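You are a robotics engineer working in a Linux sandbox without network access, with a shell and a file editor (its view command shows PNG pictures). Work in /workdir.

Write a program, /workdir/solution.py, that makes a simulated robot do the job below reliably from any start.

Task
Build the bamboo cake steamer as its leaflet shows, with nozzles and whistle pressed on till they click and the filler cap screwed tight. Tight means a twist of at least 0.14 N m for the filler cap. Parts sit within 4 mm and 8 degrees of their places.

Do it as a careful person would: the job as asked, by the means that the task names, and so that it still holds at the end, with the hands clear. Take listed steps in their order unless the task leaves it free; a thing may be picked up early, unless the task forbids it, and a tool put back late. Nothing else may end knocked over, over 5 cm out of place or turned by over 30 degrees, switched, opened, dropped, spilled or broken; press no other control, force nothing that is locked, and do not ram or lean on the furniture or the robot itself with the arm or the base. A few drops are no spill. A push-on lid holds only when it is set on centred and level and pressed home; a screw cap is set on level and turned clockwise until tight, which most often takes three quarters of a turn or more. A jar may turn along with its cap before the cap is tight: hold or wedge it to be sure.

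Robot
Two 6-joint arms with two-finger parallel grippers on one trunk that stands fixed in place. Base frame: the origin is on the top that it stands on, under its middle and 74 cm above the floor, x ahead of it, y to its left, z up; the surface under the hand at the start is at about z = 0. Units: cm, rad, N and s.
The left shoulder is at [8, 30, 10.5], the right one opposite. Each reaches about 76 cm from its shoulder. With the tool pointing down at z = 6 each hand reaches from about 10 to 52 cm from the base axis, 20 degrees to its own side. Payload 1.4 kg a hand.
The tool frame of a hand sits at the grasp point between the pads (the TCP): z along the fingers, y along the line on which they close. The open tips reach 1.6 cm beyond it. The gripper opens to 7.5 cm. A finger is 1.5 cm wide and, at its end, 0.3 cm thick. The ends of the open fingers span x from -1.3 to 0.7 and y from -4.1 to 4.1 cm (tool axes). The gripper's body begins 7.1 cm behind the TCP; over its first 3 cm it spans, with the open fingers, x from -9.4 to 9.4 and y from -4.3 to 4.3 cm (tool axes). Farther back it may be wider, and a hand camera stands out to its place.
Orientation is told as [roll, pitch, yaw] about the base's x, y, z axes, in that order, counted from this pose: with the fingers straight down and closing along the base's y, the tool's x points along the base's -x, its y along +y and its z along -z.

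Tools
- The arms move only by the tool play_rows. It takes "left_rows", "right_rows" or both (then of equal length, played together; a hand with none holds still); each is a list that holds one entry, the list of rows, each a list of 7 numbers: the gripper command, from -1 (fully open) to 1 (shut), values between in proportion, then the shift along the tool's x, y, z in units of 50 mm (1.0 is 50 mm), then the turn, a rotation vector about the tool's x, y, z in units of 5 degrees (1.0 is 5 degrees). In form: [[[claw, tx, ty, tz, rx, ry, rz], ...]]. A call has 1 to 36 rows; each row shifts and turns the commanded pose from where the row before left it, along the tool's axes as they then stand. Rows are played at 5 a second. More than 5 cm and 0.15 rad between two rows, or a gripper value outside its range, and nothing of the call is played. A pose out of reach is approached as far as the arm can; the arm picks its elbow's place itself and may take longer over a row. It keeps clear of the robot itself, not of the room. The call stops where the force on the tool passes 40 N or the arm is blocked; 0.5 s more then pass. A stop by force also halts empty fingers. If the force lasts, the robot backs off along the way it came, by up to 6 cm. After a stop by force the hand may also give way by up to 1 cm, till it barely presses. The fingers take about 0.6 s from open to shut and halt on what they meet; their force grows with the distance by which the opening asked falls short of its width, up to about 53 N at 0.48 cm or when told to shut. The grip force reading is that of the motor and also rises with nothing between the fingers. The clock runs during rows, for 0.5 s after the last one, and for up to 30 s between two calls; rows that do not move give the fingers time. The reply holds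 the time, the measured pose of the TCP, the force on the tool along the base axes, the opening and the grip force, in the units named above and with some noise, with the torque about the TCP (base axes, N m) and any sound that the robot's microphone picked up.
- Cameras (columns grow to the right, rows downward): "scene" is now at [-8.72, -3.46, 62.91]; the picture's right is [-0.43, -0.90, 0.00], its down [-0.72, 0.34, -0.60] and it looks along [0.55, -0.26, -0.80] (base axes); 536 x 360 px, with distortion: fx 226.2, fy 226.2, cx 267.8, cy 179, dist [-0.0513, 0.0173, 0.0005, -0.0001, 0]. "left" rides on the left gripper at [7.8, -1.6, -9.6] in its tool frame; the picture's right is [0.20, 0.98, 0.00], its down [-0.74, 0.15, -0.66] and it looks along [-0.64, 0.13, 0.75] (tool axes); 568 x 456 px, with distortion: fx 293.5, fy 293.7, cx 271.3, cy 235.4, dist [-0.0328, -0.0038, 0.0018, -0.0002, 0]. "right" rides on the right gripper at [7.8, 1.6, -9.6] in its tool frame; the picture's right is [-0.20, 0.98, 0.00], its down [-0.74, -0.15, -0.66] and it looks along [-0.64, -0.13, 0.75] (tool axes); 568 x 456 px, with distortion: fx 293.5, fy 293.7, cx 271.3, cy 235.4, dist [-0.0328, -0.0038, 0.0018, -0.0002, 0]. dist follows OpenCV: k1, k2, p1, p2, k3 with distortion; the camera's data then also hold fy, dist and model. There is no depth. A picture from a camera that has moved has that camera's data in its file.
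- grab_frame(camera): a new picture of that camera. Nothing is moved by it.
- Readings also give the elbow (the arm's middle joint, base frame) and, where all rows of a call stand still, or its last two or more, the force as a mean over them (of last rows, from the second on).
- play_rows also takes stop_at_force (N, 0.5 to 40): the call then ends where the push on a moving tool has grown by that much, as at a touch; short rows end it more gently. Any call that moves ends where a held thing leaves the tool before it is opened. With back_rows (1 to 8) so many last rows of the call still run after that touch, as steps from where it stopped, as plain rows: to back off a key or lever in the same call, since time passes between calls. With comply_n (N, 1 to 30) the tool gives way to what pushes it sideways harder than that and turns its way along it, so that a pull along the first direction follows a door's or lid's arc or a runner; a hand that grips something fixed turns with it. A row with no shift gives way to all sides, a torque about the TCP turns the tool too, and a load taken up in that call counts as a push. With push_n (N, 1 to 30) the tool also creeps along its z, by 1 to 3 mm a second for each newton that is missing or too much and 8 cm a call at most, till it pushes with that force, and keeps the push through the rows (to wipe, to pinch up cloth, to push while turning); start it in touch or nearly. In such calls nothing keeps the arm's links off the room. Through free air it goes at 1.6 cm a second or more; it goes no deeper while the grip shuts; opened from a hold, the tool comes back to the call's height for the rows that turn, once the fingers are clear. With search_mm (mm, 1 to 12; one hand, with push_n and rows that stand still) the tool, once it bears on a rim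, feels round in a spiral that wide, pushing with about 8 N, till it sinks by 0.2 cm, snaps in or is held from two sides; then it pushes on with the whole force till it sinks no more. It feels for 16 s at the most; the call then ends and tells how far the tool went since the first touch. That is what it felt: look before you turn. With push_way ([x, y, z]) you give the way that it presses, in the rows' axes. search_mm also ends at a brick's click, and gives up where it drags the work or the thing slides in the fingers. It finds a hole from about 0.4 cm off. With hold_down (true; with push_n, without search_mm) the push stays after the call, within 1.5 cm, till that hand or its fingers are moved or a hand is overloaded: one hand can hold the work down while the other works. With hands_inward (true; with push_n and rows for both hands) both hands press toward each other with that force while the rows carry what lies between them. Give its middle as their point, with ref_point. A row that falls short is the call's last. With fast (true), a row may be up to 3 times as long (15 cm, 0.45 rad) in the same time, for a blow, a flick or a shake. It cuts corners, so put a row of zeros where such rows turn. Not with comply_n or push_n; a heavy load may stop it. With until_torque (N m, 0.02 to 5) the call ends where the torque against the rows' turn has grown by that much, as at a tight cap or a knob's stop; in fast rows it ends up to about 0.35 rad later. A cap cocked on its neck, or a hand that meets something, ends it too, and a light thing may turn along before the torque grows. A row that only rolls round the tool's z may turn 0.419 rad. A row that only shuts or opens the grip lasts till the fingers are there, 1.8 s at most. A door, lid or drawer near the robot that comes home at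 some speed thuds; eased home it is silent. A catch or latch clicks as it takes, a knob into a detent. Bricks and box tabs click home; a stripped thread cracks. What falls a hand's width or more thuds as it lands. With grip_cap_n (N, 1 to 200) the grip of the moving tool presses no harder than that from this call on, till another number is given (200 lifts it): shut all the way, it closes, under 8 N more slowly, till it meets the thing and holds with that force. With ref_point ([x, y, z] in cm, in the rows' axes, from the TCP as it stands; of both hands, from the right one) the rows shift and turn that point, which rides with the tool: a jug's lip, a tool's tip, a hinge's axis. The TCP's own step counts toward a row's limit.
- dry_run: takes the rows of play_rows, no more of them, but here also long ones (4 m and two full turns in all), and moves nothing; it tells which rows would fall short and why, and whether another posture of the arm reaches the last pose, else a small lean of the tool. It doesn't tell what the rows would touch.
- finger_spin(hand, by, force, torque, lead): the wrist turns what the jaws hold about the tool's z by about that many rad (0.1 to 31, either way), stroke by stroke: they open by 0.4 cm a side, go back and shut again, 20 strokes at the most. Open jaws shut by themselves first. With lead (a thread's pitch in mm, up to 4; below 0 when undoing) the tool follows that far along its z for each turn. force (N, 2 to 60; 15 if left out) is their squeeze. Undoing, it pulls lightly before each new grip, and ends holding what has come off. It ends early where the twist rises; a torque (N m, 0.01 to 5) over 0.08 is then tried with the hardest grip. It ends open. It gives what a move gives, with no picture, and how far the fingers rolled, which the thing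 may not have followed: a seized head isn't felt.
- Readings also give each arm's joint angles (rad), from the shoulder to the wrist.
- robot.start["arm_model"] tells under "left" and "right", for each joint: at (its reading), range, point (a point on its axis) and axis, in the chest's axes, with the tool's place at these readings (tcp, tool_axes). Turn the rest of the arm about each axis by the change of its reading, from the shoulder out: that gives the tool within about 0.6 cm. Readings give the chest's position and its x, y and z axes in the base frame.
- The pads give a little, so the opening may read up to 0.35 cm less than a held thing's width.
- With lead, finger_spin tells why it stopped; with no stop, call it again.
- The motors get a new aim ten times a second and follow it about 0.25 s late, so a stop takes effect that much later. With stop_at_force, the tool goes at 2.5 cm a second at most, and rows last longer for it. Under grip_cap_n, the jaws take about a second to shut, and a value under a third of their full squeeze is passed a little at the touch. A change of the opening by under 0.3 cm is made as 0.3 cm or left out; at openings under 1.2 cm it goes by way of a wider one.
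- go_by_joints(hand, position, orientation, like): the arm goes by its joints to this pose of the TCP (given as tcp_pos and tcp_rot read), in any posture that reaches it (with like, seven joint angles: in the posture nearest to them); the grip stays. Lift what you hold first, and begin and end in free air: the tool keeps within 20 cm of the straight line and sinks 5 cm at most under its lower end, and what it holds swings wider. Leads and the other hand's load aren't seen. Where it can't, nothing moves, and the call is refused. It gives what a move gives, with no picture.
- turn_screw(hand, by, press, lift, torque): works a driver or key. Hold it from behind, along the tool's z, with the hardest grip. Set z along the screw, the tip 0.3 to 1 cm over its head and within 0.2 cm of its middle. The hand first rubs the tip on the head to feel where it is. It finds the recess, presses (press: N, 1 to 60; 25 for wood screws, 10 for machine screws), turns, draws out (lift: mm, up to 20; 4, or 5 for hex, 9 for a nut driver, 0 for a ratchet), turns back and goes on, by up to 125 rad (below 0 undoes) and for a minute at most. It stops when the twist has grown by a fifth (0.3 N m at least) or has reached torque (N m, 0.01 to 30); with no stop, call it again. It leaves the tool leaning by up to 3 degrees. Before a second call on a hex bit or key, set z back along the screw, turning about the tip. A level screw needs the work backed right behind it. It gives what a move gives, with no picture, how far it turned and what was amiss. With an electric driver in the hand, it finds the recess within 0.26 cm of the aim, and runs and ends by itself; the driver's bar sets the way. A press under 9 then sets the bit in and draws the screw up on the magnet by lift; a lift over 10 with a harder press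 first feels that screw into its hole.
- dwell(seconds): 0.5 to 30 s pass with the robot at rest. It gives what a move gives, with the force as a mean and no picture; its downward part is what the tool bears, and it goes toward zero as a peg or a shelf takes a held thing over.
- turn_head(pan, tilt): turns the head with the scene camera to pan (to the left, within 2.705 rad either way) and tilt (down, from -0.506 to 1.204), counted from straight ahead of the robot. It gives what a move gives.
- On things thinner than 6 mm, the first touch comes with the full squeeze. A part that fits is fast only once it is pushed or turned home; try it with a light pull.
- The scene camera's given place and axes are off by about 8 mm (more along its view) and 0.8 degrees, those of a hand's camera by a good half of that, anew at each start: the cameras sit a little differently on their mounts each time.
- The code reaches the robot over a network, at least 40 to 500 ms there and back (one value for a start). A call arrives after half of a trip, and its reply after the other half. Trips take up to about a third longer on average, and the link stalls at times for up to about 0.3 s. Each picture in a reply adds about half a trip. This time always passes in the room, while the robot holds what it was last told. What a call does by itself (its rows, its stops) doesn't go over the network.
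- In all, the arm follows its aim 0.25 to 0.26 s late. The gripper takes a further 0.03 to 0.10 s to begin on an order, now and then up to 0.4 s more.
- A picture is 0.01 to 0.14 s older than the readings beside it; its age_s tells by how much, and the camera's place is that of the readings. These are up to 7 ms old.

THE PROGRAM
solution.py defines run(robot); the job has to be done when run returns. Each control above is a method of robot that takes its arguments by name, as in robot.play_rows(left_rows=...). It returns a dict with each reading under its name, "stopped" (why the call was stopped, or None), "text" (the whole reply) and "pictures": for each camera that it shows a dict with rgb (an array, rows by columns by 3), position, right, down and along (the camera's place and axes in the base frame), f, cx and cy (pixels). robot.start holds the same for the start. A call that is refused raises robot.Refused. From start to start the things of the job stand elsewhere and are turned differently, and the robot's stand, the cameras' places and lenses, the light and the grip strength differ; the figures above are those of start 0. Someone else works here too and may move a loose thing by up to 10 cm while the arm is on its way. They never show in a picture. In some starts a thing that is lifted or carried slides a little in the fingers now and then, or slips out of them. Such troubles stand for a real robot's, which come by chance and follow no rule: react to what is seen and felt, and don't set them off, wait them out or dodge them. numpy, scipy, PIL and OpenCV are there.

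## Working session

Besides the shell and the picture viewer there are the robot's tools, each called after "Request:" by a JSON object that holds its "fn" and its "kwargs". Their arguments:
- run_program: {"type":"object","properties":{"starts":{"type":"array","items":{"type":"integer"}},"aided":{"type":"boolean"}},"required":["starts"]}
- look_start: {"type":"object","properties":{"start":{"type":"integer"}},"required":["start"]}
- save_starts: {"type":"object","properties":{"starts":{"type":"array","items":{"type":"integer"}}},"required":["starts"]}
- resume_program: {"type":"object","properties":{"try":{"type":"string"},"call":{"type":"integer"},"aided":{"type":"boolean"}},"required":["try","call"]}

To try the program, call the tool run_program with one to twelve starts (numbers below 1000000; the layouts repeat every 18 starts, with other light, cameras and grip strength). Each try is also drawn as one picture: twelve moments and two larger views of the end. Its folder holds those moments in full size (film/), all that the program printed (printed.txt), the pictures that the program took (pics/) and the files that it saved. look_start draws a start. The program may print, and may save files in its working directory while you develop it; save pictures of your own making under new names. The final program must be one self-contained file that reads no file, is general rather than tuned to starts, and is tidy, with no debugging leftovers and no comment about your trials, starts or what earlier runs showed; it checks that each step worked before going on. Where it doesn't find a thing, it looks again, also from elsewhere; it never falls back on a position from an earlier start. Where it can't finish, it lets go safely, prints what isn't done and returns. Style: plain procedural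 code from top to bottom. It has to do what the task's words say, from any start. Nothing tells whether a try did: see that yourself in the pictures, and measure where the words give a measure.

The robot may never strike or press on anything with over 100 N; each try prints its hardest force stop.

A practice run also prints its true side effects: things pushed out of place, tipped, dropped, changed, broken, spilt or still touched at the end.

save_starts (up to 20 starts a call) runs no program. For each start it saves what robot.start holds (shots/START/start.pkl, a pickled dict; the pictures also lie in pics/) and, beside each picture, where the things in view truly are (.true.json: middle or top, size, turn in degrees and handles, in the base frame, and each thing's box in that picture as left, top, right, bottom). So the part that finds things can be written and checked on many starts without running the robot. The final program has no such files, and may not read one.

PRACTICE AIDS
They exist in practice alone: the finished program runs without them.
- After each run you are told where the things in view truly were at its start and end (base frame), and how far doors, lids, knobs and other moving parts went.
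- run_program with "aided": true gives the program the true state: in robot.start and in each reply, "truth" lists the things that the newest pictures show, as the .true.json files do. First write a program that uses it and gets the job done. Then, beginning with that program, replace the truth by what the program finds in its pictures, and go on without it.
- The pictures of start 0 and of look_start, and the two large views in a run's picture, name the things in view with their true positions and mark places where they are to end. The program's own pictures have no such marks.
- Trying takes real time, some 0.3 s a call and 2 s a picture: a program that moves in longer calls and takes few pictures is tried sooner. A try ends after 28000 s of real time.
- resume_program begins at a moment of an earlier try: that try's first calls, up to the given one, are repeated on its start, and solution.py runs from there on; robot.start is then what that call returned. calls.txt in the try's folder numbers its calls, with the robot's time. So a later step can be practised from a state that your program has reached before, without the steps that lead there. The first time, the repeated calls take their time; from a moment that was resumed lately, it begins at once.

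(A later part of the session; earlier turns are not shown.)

```bash
cd /workdir && sed -n '1,/FIT whi/p' runs/008_start7/out.txt | grep -E "LOOK|truth|FIT|TAKE|lower" | sed 's/lost: \[\]//; s/  */ /g' | cut -c1-150 | tail -32; tail -1 runs/008_start7/out.txt
```

```text
#10 LOOK left dec1:76/0 tub9:91/0 tub13:75/0 tub17:89/0 tub5:87/0 ?sto10:0 ?noz7:0 ?rod3:0 ?cup16:28 ?whi4:0 lost: ['rod3', 'whi4', 'noz7', 'sto10', '
 truth boi0 d[-0.54 -0.61 -0. ] z[0.0, 8.0] T0
#12 LOOK left dec1:75/0 tub13:88/0 tub17:85/0 tub5:88/0 ?sto10:0 ?noz7:0 ?rod3:0 ?cup16:15 ?whi4:21 lost: ['rod3', 'whi4', 'noz7', 'sto10', 'noz11', '
 truth boi0 d[-0.56 -0.62 -0. ] z[0.0, 8.0] T0
#14 LOOK left dec1:74/1 boi0:77/3 tub5:90/0 tub17:90/0 ?sto10:0 ?noz7:0 ?rod3:0 ?cup16:0 ?whi4:0 lost: ['rod3', 'whi4', 'noz7', 'sto10', 'noz11', 'sto
 truth boi0 d[-0.57 -0.68 -0.01] z[0.0, 8.0] T0
#16 LOOK left boi0:80/1 tub5:85/0 ?sto10:0 ?noz7:0 ?rod3:0 ?cup16:24 ?whi4:27 lost: ['rod3', 'whi4', 'noz7', 'sto10', 'noz11', 'sto14', 'noz15', 'cup1
 truth boi0 d[-0.59 -0.72 -0.01] z[0.0, 8.0] T0
#18 LOOK left boi0:84/5 tub5:86/0 ?sto10:0 ?noz7:0 ?rod3:0 ?cup16:24 ?whi4:36 lost: ['rod3', 'whi4', 'noz7', 'sto10', 'noz11', 'sto14', 'noz15', 'cup1
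 truth boi0 d[-0.6 -0.75 -0.01] z[0.0, 8.0] T0
#21 LOOK right boi0:91/2 tub5:87/6 ?sto10:17 ?noz7:0 ?rod3:0 ?cup16:0 ?whi4:0 lost: ['rod3', 'whi4', 'noz7', 'sto10', 'noz11', 'sto14', 'noz15', 'cup1
 truth boi0 d[-0.15 -0.59 -0.01] z[0.0, 8.0] T0
#23 LOOK right boi0:89/7 ?sto10:0 ?noz7:0 ?rod3:0 ?cup16:0 ?whi4:0 lost: ['rod3', 'whi4', 'noz7', 'sto10', 'noz11', 'sto14', 'noz15', 'cup16', 'sto18'
 truth boi0 d[-0.14 -0.45 -0.01] z[0.0, 8.0] T0
#25 LOOK right sto6:68/4 cap2:70/0 +sto10:74(39.69 -71.95 0.40 y-0 l0.0) +sto14:71(39.70 -64.52 0.40 y-0 l0.0) ?sto18:24 +noz7:75(32.16 -59.65 0.40 y-
 truth boi0 d[-0.49 -0.48 -0.01] z[0.0, 8.0] T0
#27 LOOK right cup16:72/3 sto6:79/2 cap2:80/1 sto14:66/4 cup8:70/5 sto10:65/2 noz7:61/1 noz11:60/1 ?sto18:0 +noz15:69(21.27 -51.00 0.40 y0 l0.0) ?noz1
 truth boi0 d[-0.44 -0.48 -0.02] z[0.0, 8.0] T0
#29 LOOK right cup16:71/3 sto6:81/1 cap2:80/1 cup20:49/1 sto14:59/0 cup8:71/0 sto10:66/0 noz15:68/0 noz7:56/0 noz11:60/0 +sto18:66(39.88 -57.26 0.40 y
 truth boi0 d[-0.44 -0.46 -0.02] z[0.0, 8.0] T0
==== FIT deck 2 call 29 cpu 12
 TAKE right dec1 (26.49 4.95 0.41 y-83 l0.0) grip (27.67 4.78 4.36 y87 l160.0)
 #31 LOOK right dec1:72/10 tub17:90/0 tub13:78/1 ?whi4:0 lost: ['whi4']
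 truth boi0 d[-1.34 6.44 -0.01] z[0.0, 8.0] T0
 #36 LOOK right dec1:65/0 cup16:64/2 sto6:30/2 sto6:29/0 ?whi4:0 lost: ['whi4']
 truth boi0 d[-1.31 6.46 -0.02] z[0.0, 8.0] T0; dec1 d[-0.34 -0.72 0.18] z[8.9, 13.8] T1
 #38 LOOK right dec1:65/0 cup16:57/2 sto6:20/1 sto6:20/0 ?whi4:0 lost: ['whi4']
 truth boi0 d[-1.31 6.46 -0.02] z[0.0, 8.0] T0; dec1 d[-0.3 -0.69 0.24] z[8.1, 12.8] T1
 lowered 1.09
 #45 LOOK right dec1:70/0 cup16:64/0 sto6:46/1 ?whi4:0 lost: ['whi4']
 truth boi0 d[-1.31 6.47 -0.02] z[0.0, 8.0] T0; dec1 d[-0.41 -0.7 0.11] z[8.0, 12.3] T0
==== FIT whistle 1 call 45 cpu 14
END calls 367 clock 652 real 1026 cpu 52
```

```bash
cd /workdir && wc -l src/*.py dev/*.py && cat build.sh
```

```text
   149 src/a_geometry.py
   170 src/b_shapes.py
   130 src/c_estimate.py
   253 src/d_vision.py
   171 src/e_search.py
   199 src/f_motion.py
   137 src/g_handling.py
   153 src/h_job.py
   115 dev/ba.py
    37 dev/base0.py
    43 dev/e1.py
    44 dev/e2.py
    40 dev/e3.py
    28 dev/fake.py
    32 dev/lib.py
    12 dev/mont.py
    22 dev/ov.py
    21 dev/t1.py
     8 dev/t2.py
    32 dev/t3.py
    52 dev/t4.py
    24 dev/t5.py
    31 dev/t6.py
    25 dev/t7.py
    14 dev/t8.py
    16 dev/t9.py
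    91 dev/trace.py
    79 dev/vis0.py
    16 dev/ws.py
     4 dev/x1.py
  2148 total
#!/bin/sh
# ./build.sh -> final ; ./build.sh dev [extra.py] -> with trace
cd /workdir
if [ "$1" = dev ]; then cat src/*.py dev/trace.py $2 > solution.py; else cat src/*.py | grep -v '# DEV' > solution.py; fi
python3 -m py_compile solution.py && rm -rf __pycache__
```

```bash
cd /workdir && cat src/a_geometry.py src/b_shapes.py src/c_estimate.py
```

```text
"""Builds the bamboo cake steamer in the order of its leaflet.

Lengths are in cm, angles in rad, forces in N. A pose is a 4 x 4 matrix.
"""
import itertools
from types import SimpleNamespace as Record

import cv2
import numpy as np
from scipy.optimize import linear_sum_assignment
from scipy.spatial import ConvexHull
from scipy.spatial.transform import Rotation


# ---------------------------------------------------------------- poses

DEG = np.pi / 180
UP = np.array([0.0, 0.0, 1.0])


def turn(vector):
    vector = np.array(vector, float)
    return Rotation.from_rotvec(vector.reshape(-1, 3)).as_matrix().reshape(vector.shape + (3,))


def turn_vector(axes):
    return Rotation.from_matrix(axes).as_rotvec()


def pose_of(position=(0, 0, 0), axes=np.eye(3)):
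    position, axes = np.asarray(position, float), np.asarray(axes, float)
    pose = np.zeros(np.broadcast_shapes(position.shape[:-1], axes.shape[:-2]) + (4, 4))
    pose[..., :3, :3], pose[..., :3, 3], pose[..., 3, 3] = axes, position, 1
    return pose


def upright(position, yaw=0.0):
    return pose_of(position, turn(np.multiply.outer(yaw, UP)))


def inverse(pose):
    return np.linalg.inv(pose)


def apply(pose, points):
    return np.atleast_2d(points) @ np.swapaxes(pose[..., :3, :3], -1, -2) + pose[..., None, :3, 3]


def nudged(pose, step):
    """The pose shifted by step[:3] and turned about its own origin by step[3:]."""
    return pose_of(pose[:3, 3] + step[:3], turn(step[3:]) @ pose[:3, :3])


def step_between(start, end):
    return np.r_[end[:3, 3] - start[:3, 3], turn_vector(end[:3, :3] @ start[:3, :3].T)]


def raised(pose, height):
    return pose_of(UP * height) @ pose


def yaw_of(pose):
    return np.arctan2(-pose[..., 0, 1], pose[..., 1, 1])


def lean_of(pose):
    return np.arccos(np.clip(pose[2, 2], -1, 1))


def wrapped(angle):
    return (angle + np.pi) % (2 * np.pi) - np.pi


def length(vectors):
    return np.linalg.norm(vectors, axis=-1)


def unit(vectors):
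    return vectors / (length(vectors)[..., None] + 1e-12)


def lever(offset):
    """Turns a small step of a body into the step of a point that lies at this offset."""
    matrix = np.eye(6)
    matrix[:3, 3:] = np.cross(np.eye(3), offset).T
    return matrix


# ---------------------------------------------------------------- the arms
# Joint angles count from the posture with the upper arm upright and the fingers down.

HANDS = ("left", "right")
ARM_FOOT = {"left": np.array([6.0, 30.0, 0.0]), "right": np.array([6.0, -30.0, 0.0])}
FINGERS_DOWN = np.diag([-1.0, 1.0, -1.0])
JOINT_AXES = np.array([[0, 0, 1], [0, 1, 0], [0, 1, 0], [0, 1, 0], [1, 0, 0], [0, 0, 1]], float)
LINKS = np.array([[2, 0, 10.5], [0, 0, 26.4], [24.5, 0, 6], [0, 0, -7.4], [0, 0, 0], [-4.4, 0, -16.625]])
JOINT_LOW = np.array([-2.58, -1.535, -1.535, -3.1, -1.535, -2.059])
JOINT_HIGH = np.array([2.58, 2.059, 1.483, -0.035, 1.535, 2.059])
LINK_WEIGHTS = np.array([0.0, 12.0, 9.0, 4.0, 3.5, 6.0])


def tool_axes(yaw, tilt):
    """Fingers that close level, leaning by tilt from straight down toward the heading yaw."""
    return turn(np.multiply.outer(yaw, UP)) @ turn(np.multiply.outer(tilt, [0, -1, 0])) @ FINGERS_DOWN


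def arm_chain(joints):
    """Tool pose, joint positions (and the TCP) and joint axes, all from the arm's foot."""
    axes, position = np.eye(3), np.zeros(joints.shape[:-1] + (3,))
    points, directions = [position], []
    for i in range(6):
        axes = axes @ turn(np.multiply.outer(joints[..., i], JOINT_AXES[i]))
        position = position + axes @ LINKS[i]
        points.append(position)
        directions.append(axes @ JOINT_AXES[i])
    return pose_of(position, axes @ FINGERS_DOWN), np.stack(points, -2), np.stack(directions, -2)


def arm_joints(pose):
    """Joint angles for a tool pose given from the arm's foot, and how much reach is left."""
    axes = pose[..., :3, :3] @ FINGERS_DOWN
    wrist = pose[..., :3, 3] - axes @ LINKS[5]
    swing = np.arctan2(wrist[..., 1], wrist[..., 0])
    local = turn(np.multiply.outer(-swing, UP)) @ axes
    pitch = np.arctan2(local[..., 0, 2], local[..., 2, 2])
    sway = -np.arcsin(np.clip(local[..., 1, 2], -1, 1))
    roll = np.arctan2(local[..., 1, 0], local[..., 1, 1])
    out = length(wrist[..., :2]) - LINKS[3, 2] * np.sin(pitch) - LINKS[0, 0]
    high = wrist[..., 2] - LINKS[3, 2] * np.cos(pitch) - LINKS[0, 2]
    span, upper, fore = np.hypot(out, high), length(LINKS[1]), length(LINKS[2])
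    bend = np.arccos(np.clip((span**2 - upper**2 - fore**2) / (2 * upper * fore), -1, 1))
    shoulder = np.arctan2(out, high) - np.arctan2(fore * np.sin(bend), upper + fore * np.cos(bend))
    elbow = bend - np.arctan2(LINKS[2, 0], LINKS[2, 2])
    return np.stack([swing, shoulder, elbow, pitch - shoulder - elbow, sway, roll], -1), upper + fore - span


def arm_jacobian(joints):
    _, points, directions = arm_chain(joints)
    return np.vstack([np.cross(directions, points[6] - points[:6]).T, directions.T])


def gravity_torques(joints):
    """What the arm's own weight asks of each joint, in N m."""
    _, points, directions = arm_chain(joints)
    middles = (points[:-1] + points[1:]) / 2
    moments = [LINK_WEIGHTS[i:] @ np.cross(middles[i:] - points[i], -UP) for i in range(6)]
    return np.sum(directions * moments, axis=1) / 100


# ---------------------------------------------------------------- shapes
# A shape is made of turned pieces, convex blocks and straight edges. Its origin is at its foot.


def turned(profile, at=(0, 0, 0), marks=()):
    """A piece turned from a profile of (radius, height); marks are more rings to be seen on it."""
    profile = np.array(profile, float)
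    rings = np.array([ring for ring in [*profile, *marks] if ring[0] > 0])
    return Record(profile=profile, at=np.array(at, float), rings=rings,
                  radius=profile[:, 0].max(), height=profile[:, 1].max())


def block(corners):
    """A convex piece, as the planes that bound it."""
    return np.unique(ConvexHull(corners).equations.round(4), axis=0)


def box(*spans):
    return block(list(itertools.product(*spans)))


def straight_edges(segments, spacing):
    """Points along the segments, each followed by its direction."""
    rows = [np.zeros((0, 6))]
    for start, end in np.array(segments, float):
        count = int(length(end - start) / spacing) + 2
        points = start + (end - start) * np.linspace(0.1, 0.9, count)[:, None]
        rows.append(np.c_[points, np.tile(unit(end - start), (count, 1))])
    return np.vstack(rows)


def rectangle(x, y, z):
    corners = [(x, y, z), (-x, y, z), (-x, -y, z), (x, -y, z)]
    return list(zip(corners, corners[1:] + corners[:1]))


def shape(pieces=(), blocks=(), segments=(), spacing=0.6):
    edges = straight_edges(segments, spacing)
    return Record(pieces=pieces, blocks=blocks, edges=edges,
                  radius=max([piece.radius for piece in pieces] + list(length(edges[:, :2]))),
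                  height=max([piece.height + piece.at[2] for piece in pieces] + list(edges[:, 2])))


def fingers_shape(opening):
    """Both fingers and the gripper's body, in the tool's frame."""
    tip, knuckle, root = (0.67, 0.24, 1.48), (0.74, 0.67, -1.29), (0.64, 2.31, -4.91)
    toe, heel, spine = (0.6, 0, 1.62), (-0.69, -0.06, 1.33), (-6.62, 0.28, -5.5)
    blade = [tip, knuckle, toe, heel, (0.74, 0, -1.29), (-3, 0, -1.29)]
    wedge = [knuckle, root, spine, (0.74, 0, -1.29), (-3, 0, -1.29), (0.7, 0, -7), (0.7, 2.5, -7), (-7, 2.5, -7)]
    lines = [(tip, knuckle), (knuckle, root), ((0.67, 0.05, 1.5), (0.67, 0.2, 1.5))]
    if opening > 5:
        lines += [(toe, heel), (heel, spine)]
    blocks, segments = [box((-9.4, 1.0), (-4.3, 4.3), (-12, -6.3))], []
    for side in (-1, 1):
        blocks += [block((np.array(piece) + (0, opening / 2, 0)) * (1, side, 1)) for piece in (blade, wedge)]
        segments += list((np.array(lines) + (0, opening / 2, 0)) * (1, side, 1))
    return shape(blocks=blocks, segments=segments, spacing=0.3)


BOILER_SIZE = (12.5, 7.5, 8.0)
DECK_SIZE = (12.7, 7.7, 1.02)
DECK_SEAT = 7.2
TRAY_FLOOR = 0.4
KNOB_AT = (0.0, 1.2, DECK_SIZE[2])
NECK_AT = (-8.52, 4.0, DECK_SIZE[2])
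HOLDER_AT = (5.02, 4.81, DECK_SIZE[2])
WHISTLE_AT = (10.02, 4.2, DECK_SIZE[2])
STUBS_AT = [(x, -3.61, DECK_SIZE[2]) for x in (-9.92, -3.31, 3.31, 9.92)]
HANDLE_EDGES = [((13.9, -3, 5.95), (13.9, 3, 5.95)), ((12.52, -3, 6.55), (12.52, 3, 6.55)),
                ((12.7, -2.95, 6.3), (13.7, -2.95, 6.3)), ((12.7, 2.95, 6.3), (13.7, 2.95, 6.3))]

SHAPES = {
    "boiler": shape(
        blocks=[box((-12.4, 12.4), (-7.4, 7.4), (0, 7.98))],
        segments=rectangle(12.42, 7.42, 8.0) + HANDLE_EDGES + list(np.array(HANDLE_EDGES) * (-1, 1, 1))),
    "deck": shape(
        pieces=[turned([(0, 0), (0.41, 0), (0.41, 1.09), (0, 1.09)], at, [(0.18, 1.09)]) for at in STUBS_AT] + [
            turned([(0, 0), (0.33, 0), (0.33, 0.92), (0, 0.92)], WHISTLE_AT),
            turned([(0, 0), (1.29, 0), (1.29, 1.08), (0, 1.08)], NECK_AT, [(1.03, 1.08)]),
            turned([(0.66, 0), (1.01, 0), (1.01, 2.85), (0.66, 2.85)], HOLDER_AT),
            turned([(0, 0), (0.75, 0), (0.75, 1.4), (1.35, 1.4), (1.35, 3.03), (0, 3.2)], KNOB_AT)],
        blocks=[box((-12.7, 12.7), (-7.7, 7.7), (0.8, 1.0))],
        segments=rectangle(*DECK_SIZE)),
    "cap": shape([turned([(0, 0), (1.73, 0), (1.73, 1.29), (1.92, 1.29), (1.92, 2.28), (0, 2.3)])]),
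    "whistle": shape([turned([(0, 0), (1.06, 0), (1.06, 1.15), (0.69, 1.15), (0.69, 3.7), (1.03, 3.7),
                              (1.03, 4.85), (0, 5.24)], marks=[(0.18, 5.24)])]),
    "nozzle": shape([turned([(0, 0), (1.17, 0), (1.17, 1.1), (0.79, 1.1), (0.79, 2.96), (0.61, 3.2), (0, 3.2)],
                            marks=[(0.22, 3.2)])]),
    "rod": shape([turned([(0, 0), (0.58, 0), (0.58, 7.02), (1.33, 7.02), (1.33, 8.03), (0, 8.2)])]),
    "cup": shape([turned([(0, 0), (1.35, 0), (1.35, 1.78), (2.35, 1.78), (2.35, 3.1), (2.19, 3.1),
                          (2.19, 1.9), (0, 1.9)])]),
    "tube": shape([turned([(1.42, 0), (1.94, 0), (1.94, 6.19), (1.42, 6.19)])]),
    "stopper": shape([turned([(0, 0), (1.1, 0), (1.1, 1.05), (2.1, 1.07), (0.74, 1.59), (0.74, 2.88), (0, 3.1)])]),
}
ARM_BASE = Record(pieces=[turned([(0, 0), (5, 0), (5, 15), (0, 15)])], blocks=[box((-4.5, 4.5), (-11, 11), (0, 1))])
HEAD_POLE = shape([turned([(0, 0), (5.5, 0), (5.5, 5), (0, 5)]), turned([(0, 0), (3.5, 0), (3.5, 60), (0, 60)])])
ROBOT_FEET = [(HEAD_POLE, np.eye(4))] + [(ARM_BASE, pose_of(foot)) for foot in ARM_FOOT.values()]


def outline(form, eye):
    """Where a shape may show edges to an eye: points, each followed by the edge's direction."""
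    rows = [form.edges]
    for piece in form.pieces:
        for radius, height in piece.rings:
            angle = np.linspace(0, 2 * np.pi, int(10 + 14 * radius), endpoint=False)
            cos, sin, zero = np.cos(angle), np.sin(angle), 0 * angle
            rows.append(np.c_[piece.at + np.c_[radius * cos, radius * sin, zero + height], -sin, cos, zero])
        way = eye - piece.at
        for (radius, low), (other, high) in zip(piece.profile, piece.profile[1:]):
            if radius == other and high - low > 0.4:
                heights = low + (high - low) * np.linspace(0.12, 0.88, 3 + int(2 * (high - low)))
                for side in (-1, 1):
                    angle = np.arctan2(way[1], way[0]) + side * np.arccos(min(1, radius / (length(way[:2]) + 1e-6)))
                    foot = piece.at + (radius + 0.005) * np.array([np.cos(angle), np.sin(angle), 0])
                    rows.append(np.c_[foot + np.outer(heights, UP), np.tile(UP, (len(heights), 1))])
    return np.vstack(rows)


def behind_piece(piece, points, rays):
    """Which of the rays from these points run into a turned piece."""
    start = piece.profile
    widen, rise = (np.roll(start, -1, 0) - start).T
    rise = np.where(abs(rise) < 0.002, 0.002, rise)
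    radius = start[:, 0] + widen / rise * (points[:, 2:] - start[:, 1])
    growth = widen / rise * rays[:, 2:]
    a = np.sum(rays[:, :2] ** 2, 1)[:, None] - growth**2 + 1e-12
    b = np.sum(points[:, :2] * rays[:, :2], 1)[:, None] - radius * growth
    square = b * b - a * (np.sum(points[:, :2] ** 2, 1)[:, None] - radius**2)
    hit = np.zeros(len(points), bool)
    for sign in (-1, 1):
        far = (sign * np.sqrt(np.maximum(square, 0)) - b) / a
        share = (points[:, 2:] + far * rays[:, 2:] - start[:, 1]) / rise
        hit |= np.any((square > 0) & (far > 0.04) & (share >= 0) & (share <= 1), axis=1)
    return hit


def behind_block(planes, points, rays):
    gap, rate = points @ planes[:, :3].T + planes[:, 3], rays @ planes[:, :3].T + 1e-9
    enter = np.where(rate < 0, -gap / rate, 0.04).max(1)
    leave = np.where(rate > 0, -gap / rate, np.inf).min(1)
    return leave > enter


def hidden_by(form, pose, points, eye):
    """Which points a shape at this pose hides from the eye."""
    points, eye = apply(inverse(pose), points), apply(inverse(pose), eye)
    rays = unit(eye - points)
    hit = np.zeros(len(points), bool)
    for planes in form.blocks:
        hit |= behind_block(planes, points, rays) & behind_block(planes, eye + 0 * points, -rays)
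    for piece in form.pieces:
        middle = piece.at + UP * piece.height / 2
        near = length(np.cross(middle - points, rays)) < np.hypot(piece.radius, piece.height / 2)
        near &= np.sum((middle - eye) * rays, 1) < 0
        if near.any():
            hit[near] |= behind_piece(piece, points[near] - piece.at, rays[near])
    return hit


def gap_to(form, pose, points):
    """How far each point is from a shape at this pose."""
    points = apply(inverse(pose), points)
    gaps = [np.max(points @ planes[:, :3].T + planes[:, 3], axis=-1) for planes in form.blocks]
    for piece in form.pieces:
        local = points - piece.at
        gaps.append(np.maximum(length(local[..., :2]) - piece.radius,
                               abs(local[..., 2] - piece.height / 2) - piece.height / 2))
    return np.min(gaps, axis=0)


# ---------------------------------------------------------------- where everything is
# One Kalman filter holds the poses of the parts together with the errors of the arms and of
# the cameras' mounts. Each is a body: a pose in the frame of its parent (None is the bench).

PLAY = np.array([0.06] * 3 + [0.17 * DEG] * 3)
JOINT_ERRORS = [0.03] * 6 + [0.004, 0.004, 0.02, 0.02]


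def doubt(across, height, lean, yaw):
    return np.array([across, across, height, lean * DEG, lean * DEG, yaw * DEG])


def add_body(job, kind, parent, pose, spread):
    first = len(job.covariance)
    body = Record(kind=kind, parent=parent, pose=pose, slot=slice(first, first + len(spread)),
                  slope=np.eye(6), errors=None, seat=None, lost=True, seen=None, misses=0, troubles=0)
    job.covariance = np.pad(job.covariance, (0, len(spread)))
    job.bodies.append(body)
    add_doubt(job, body, spread)
    return body


def add_doubt(job, body, spread):
    """Makes a body's pose less sure, by a spread along and about its own axes."""
    root = np.kron(np.eye(2), body.pose[:3, :3]) * spread if len(spread) == 6 else np.diag(spread)
    job.covariance[body.slot, body.slot] += root @ root.T


def locate(job, body):
    """A body's pose on the bench, and how that pose follows the filter's state."""
    if body is None:
        return np.eye(4), np.zeros((6, len(job.covariance)))
    base, slope = locate(job, body.parent)
    pose = base @ body.pose
    slope = lever(pose[:3, 3] - base[:3, 3]) @ slope
    slope[:, body.slot] += np.kron(np.eye(2), base[:3, :3]) @ body.slope
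    return pose, slope


def where(body):
    return np.eye(4) if body is None else where(body.parent) @ body.pose


def put(job, body, parent, pose, spread):
    """Forgets all about a body and takes it to be at this pose on the bench, riding on parent."""
    body.parent, body.pose = parent, inverse(where(parent)) @ pose
    body.lost, body.misses = False, 0
    job.covariance[body.slot, :] = job.covariance[:, body.slot] = 0
    add_doubt(job, body, spread)


def correct(job, slope, offset, noise):
    """Takes in a measured offset from the predicted pose."""
    shared = job.covariance @ slope.T
    gain = shared @ np.linalg.inv(slope @ shared + noise)
    job.covariance -= gain @ shared.T
    job.covariance = (job.covariance + job.covariance.T) / 2
    change = gain @ offset
    for body in job.bodies:
        if body.errors is None:
            body.pose = nudged(body.pose, change[body.slot])
        else:
            body.errors = body.errors + change[body.slot]
    for arm in job.arms.values():
        set_wrist(arm)


def error_basis(joints):
    """How the joints' offsets and their sag under the arm's weight add to the angles read."""
    return np.hstack([np.eye(6), np.diag(gravity_torques(joints))[:, 1:5]])


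def set_wrist(arm):
    basis = error_basis(arm.joints)
    joints = arm.joints + basis @ arm.wrist.errors
    arm.wrist.pose, arm.wrist.slope = arm_chain(joints)[0], arm_jacobian(joints) @ basis


def take_reading(job, arm, reading):
    """Moves an arm to a new reading; its play is forgotten the more, the farther it went."""
    joints = arm_joints(pose_of(-ARM_FOOT[arm.hand]) @ reading)[0]
    kept = np.exp(-length(joints - arm.joints) / 0.5)
    arm.reading, arm.joints = reading, joints
    arm.tool.pose = nudged(np.eye(4), kept * step_between(np.eye(4), arm.tool.pose))
    job.covariance[arm.tool.slot, :] *= kept
    job.covariance[:, arm.tool.slot] *= kept
    add_doubt(job, arm.tool, PLAY * np.sqrt(1 - kept**2))
    set_wrist(arm)


def reading_for(arm, pose):
    """What the arm reads when its tool truly is at this pose."""
    joints = arm_joints(inverse(arm.foot.pose) @ pose @ inverse(arm.tool.pose))[0]
    joints = joints - error_basis(joints) @ arm.wrist.errors
    return pose_of(ARM_FOOT[arm.hand]) @ arm_chain(joints)[0]


def tool_reading(reply, hand):
    axes = Rotation.from_euler("xyz", reply[hand + "_tcp_rot"]).as_matrix() @ FINGERS_DOWN
    return pose_of(reply[hand + "_tcp_pos"], axes)


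def camera_reading(picture):
    axes = np.transpose([picture["right"], picture["down"], picture["along"]])
    return pose_of(picture["position"], Rotation.from_matrix(axes).as_matrix())


def new_job(robot):
    start = robot.start
    job = Record(robot=robot, covariance=np.zeros((0, 0)), bodies=[], arms={}, parts=[], cameras={}, overviews=[],
                 chance=np.random.default_rng(0))
    for hand in HANDS:
        reading = tool_reading(start, hand)
        arm = job.arms[hand] = Record(hand=hand, command=reading, joints=np.zeros(6), claw=-1.0, held=None,
                                      opening=start[hand + "_opening"], force=np.zeros(3))
        arm.foot = add_body(job, "foot", None, pose_of(ARM_FOOT[hand]), doubt(0.8, 0.7, 0.8, 0.01))
        arm.wrist = add_body(job, "wrist", arm.foot, np.eye(4), JOINT_ERRORS)
        arm.wrist.errors = np.zeros(len(JOINT_ERRORS))
        arm.tool = add_body(job, "tool", arm.wrist, np.eye(4), PLAY)
        arm.mount = inverse(reading) @ camera_reading(start["pictures"][hand])
        job.cameras[hand] = add_body(job, "camera", arm.tool, arm.mount, doubt(0.45, 0.45, 0.5, 0.5))
        take_reading(job, arm, reading)
    job.head = add_body(job, "head", None, camera_reading(start["pictures"]["scene"]), np.zeros(6))
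    job.cameras["scene"] = add_body(job, "camera", job.head, np.eye(4), doubt(0.6, 1.0, 0.7, 0.7))
    for kind in ["boiler", "deck", "cap", "rod", "whistle"] + 4 * ["tube", "stopper", "nozzle", "cup"]:
        job.parts.append(add_body(job, kind, None, np.eye(4), np.zeros(6)))
    job.boiler, job.deck = job.parts[:2]
    return job
```

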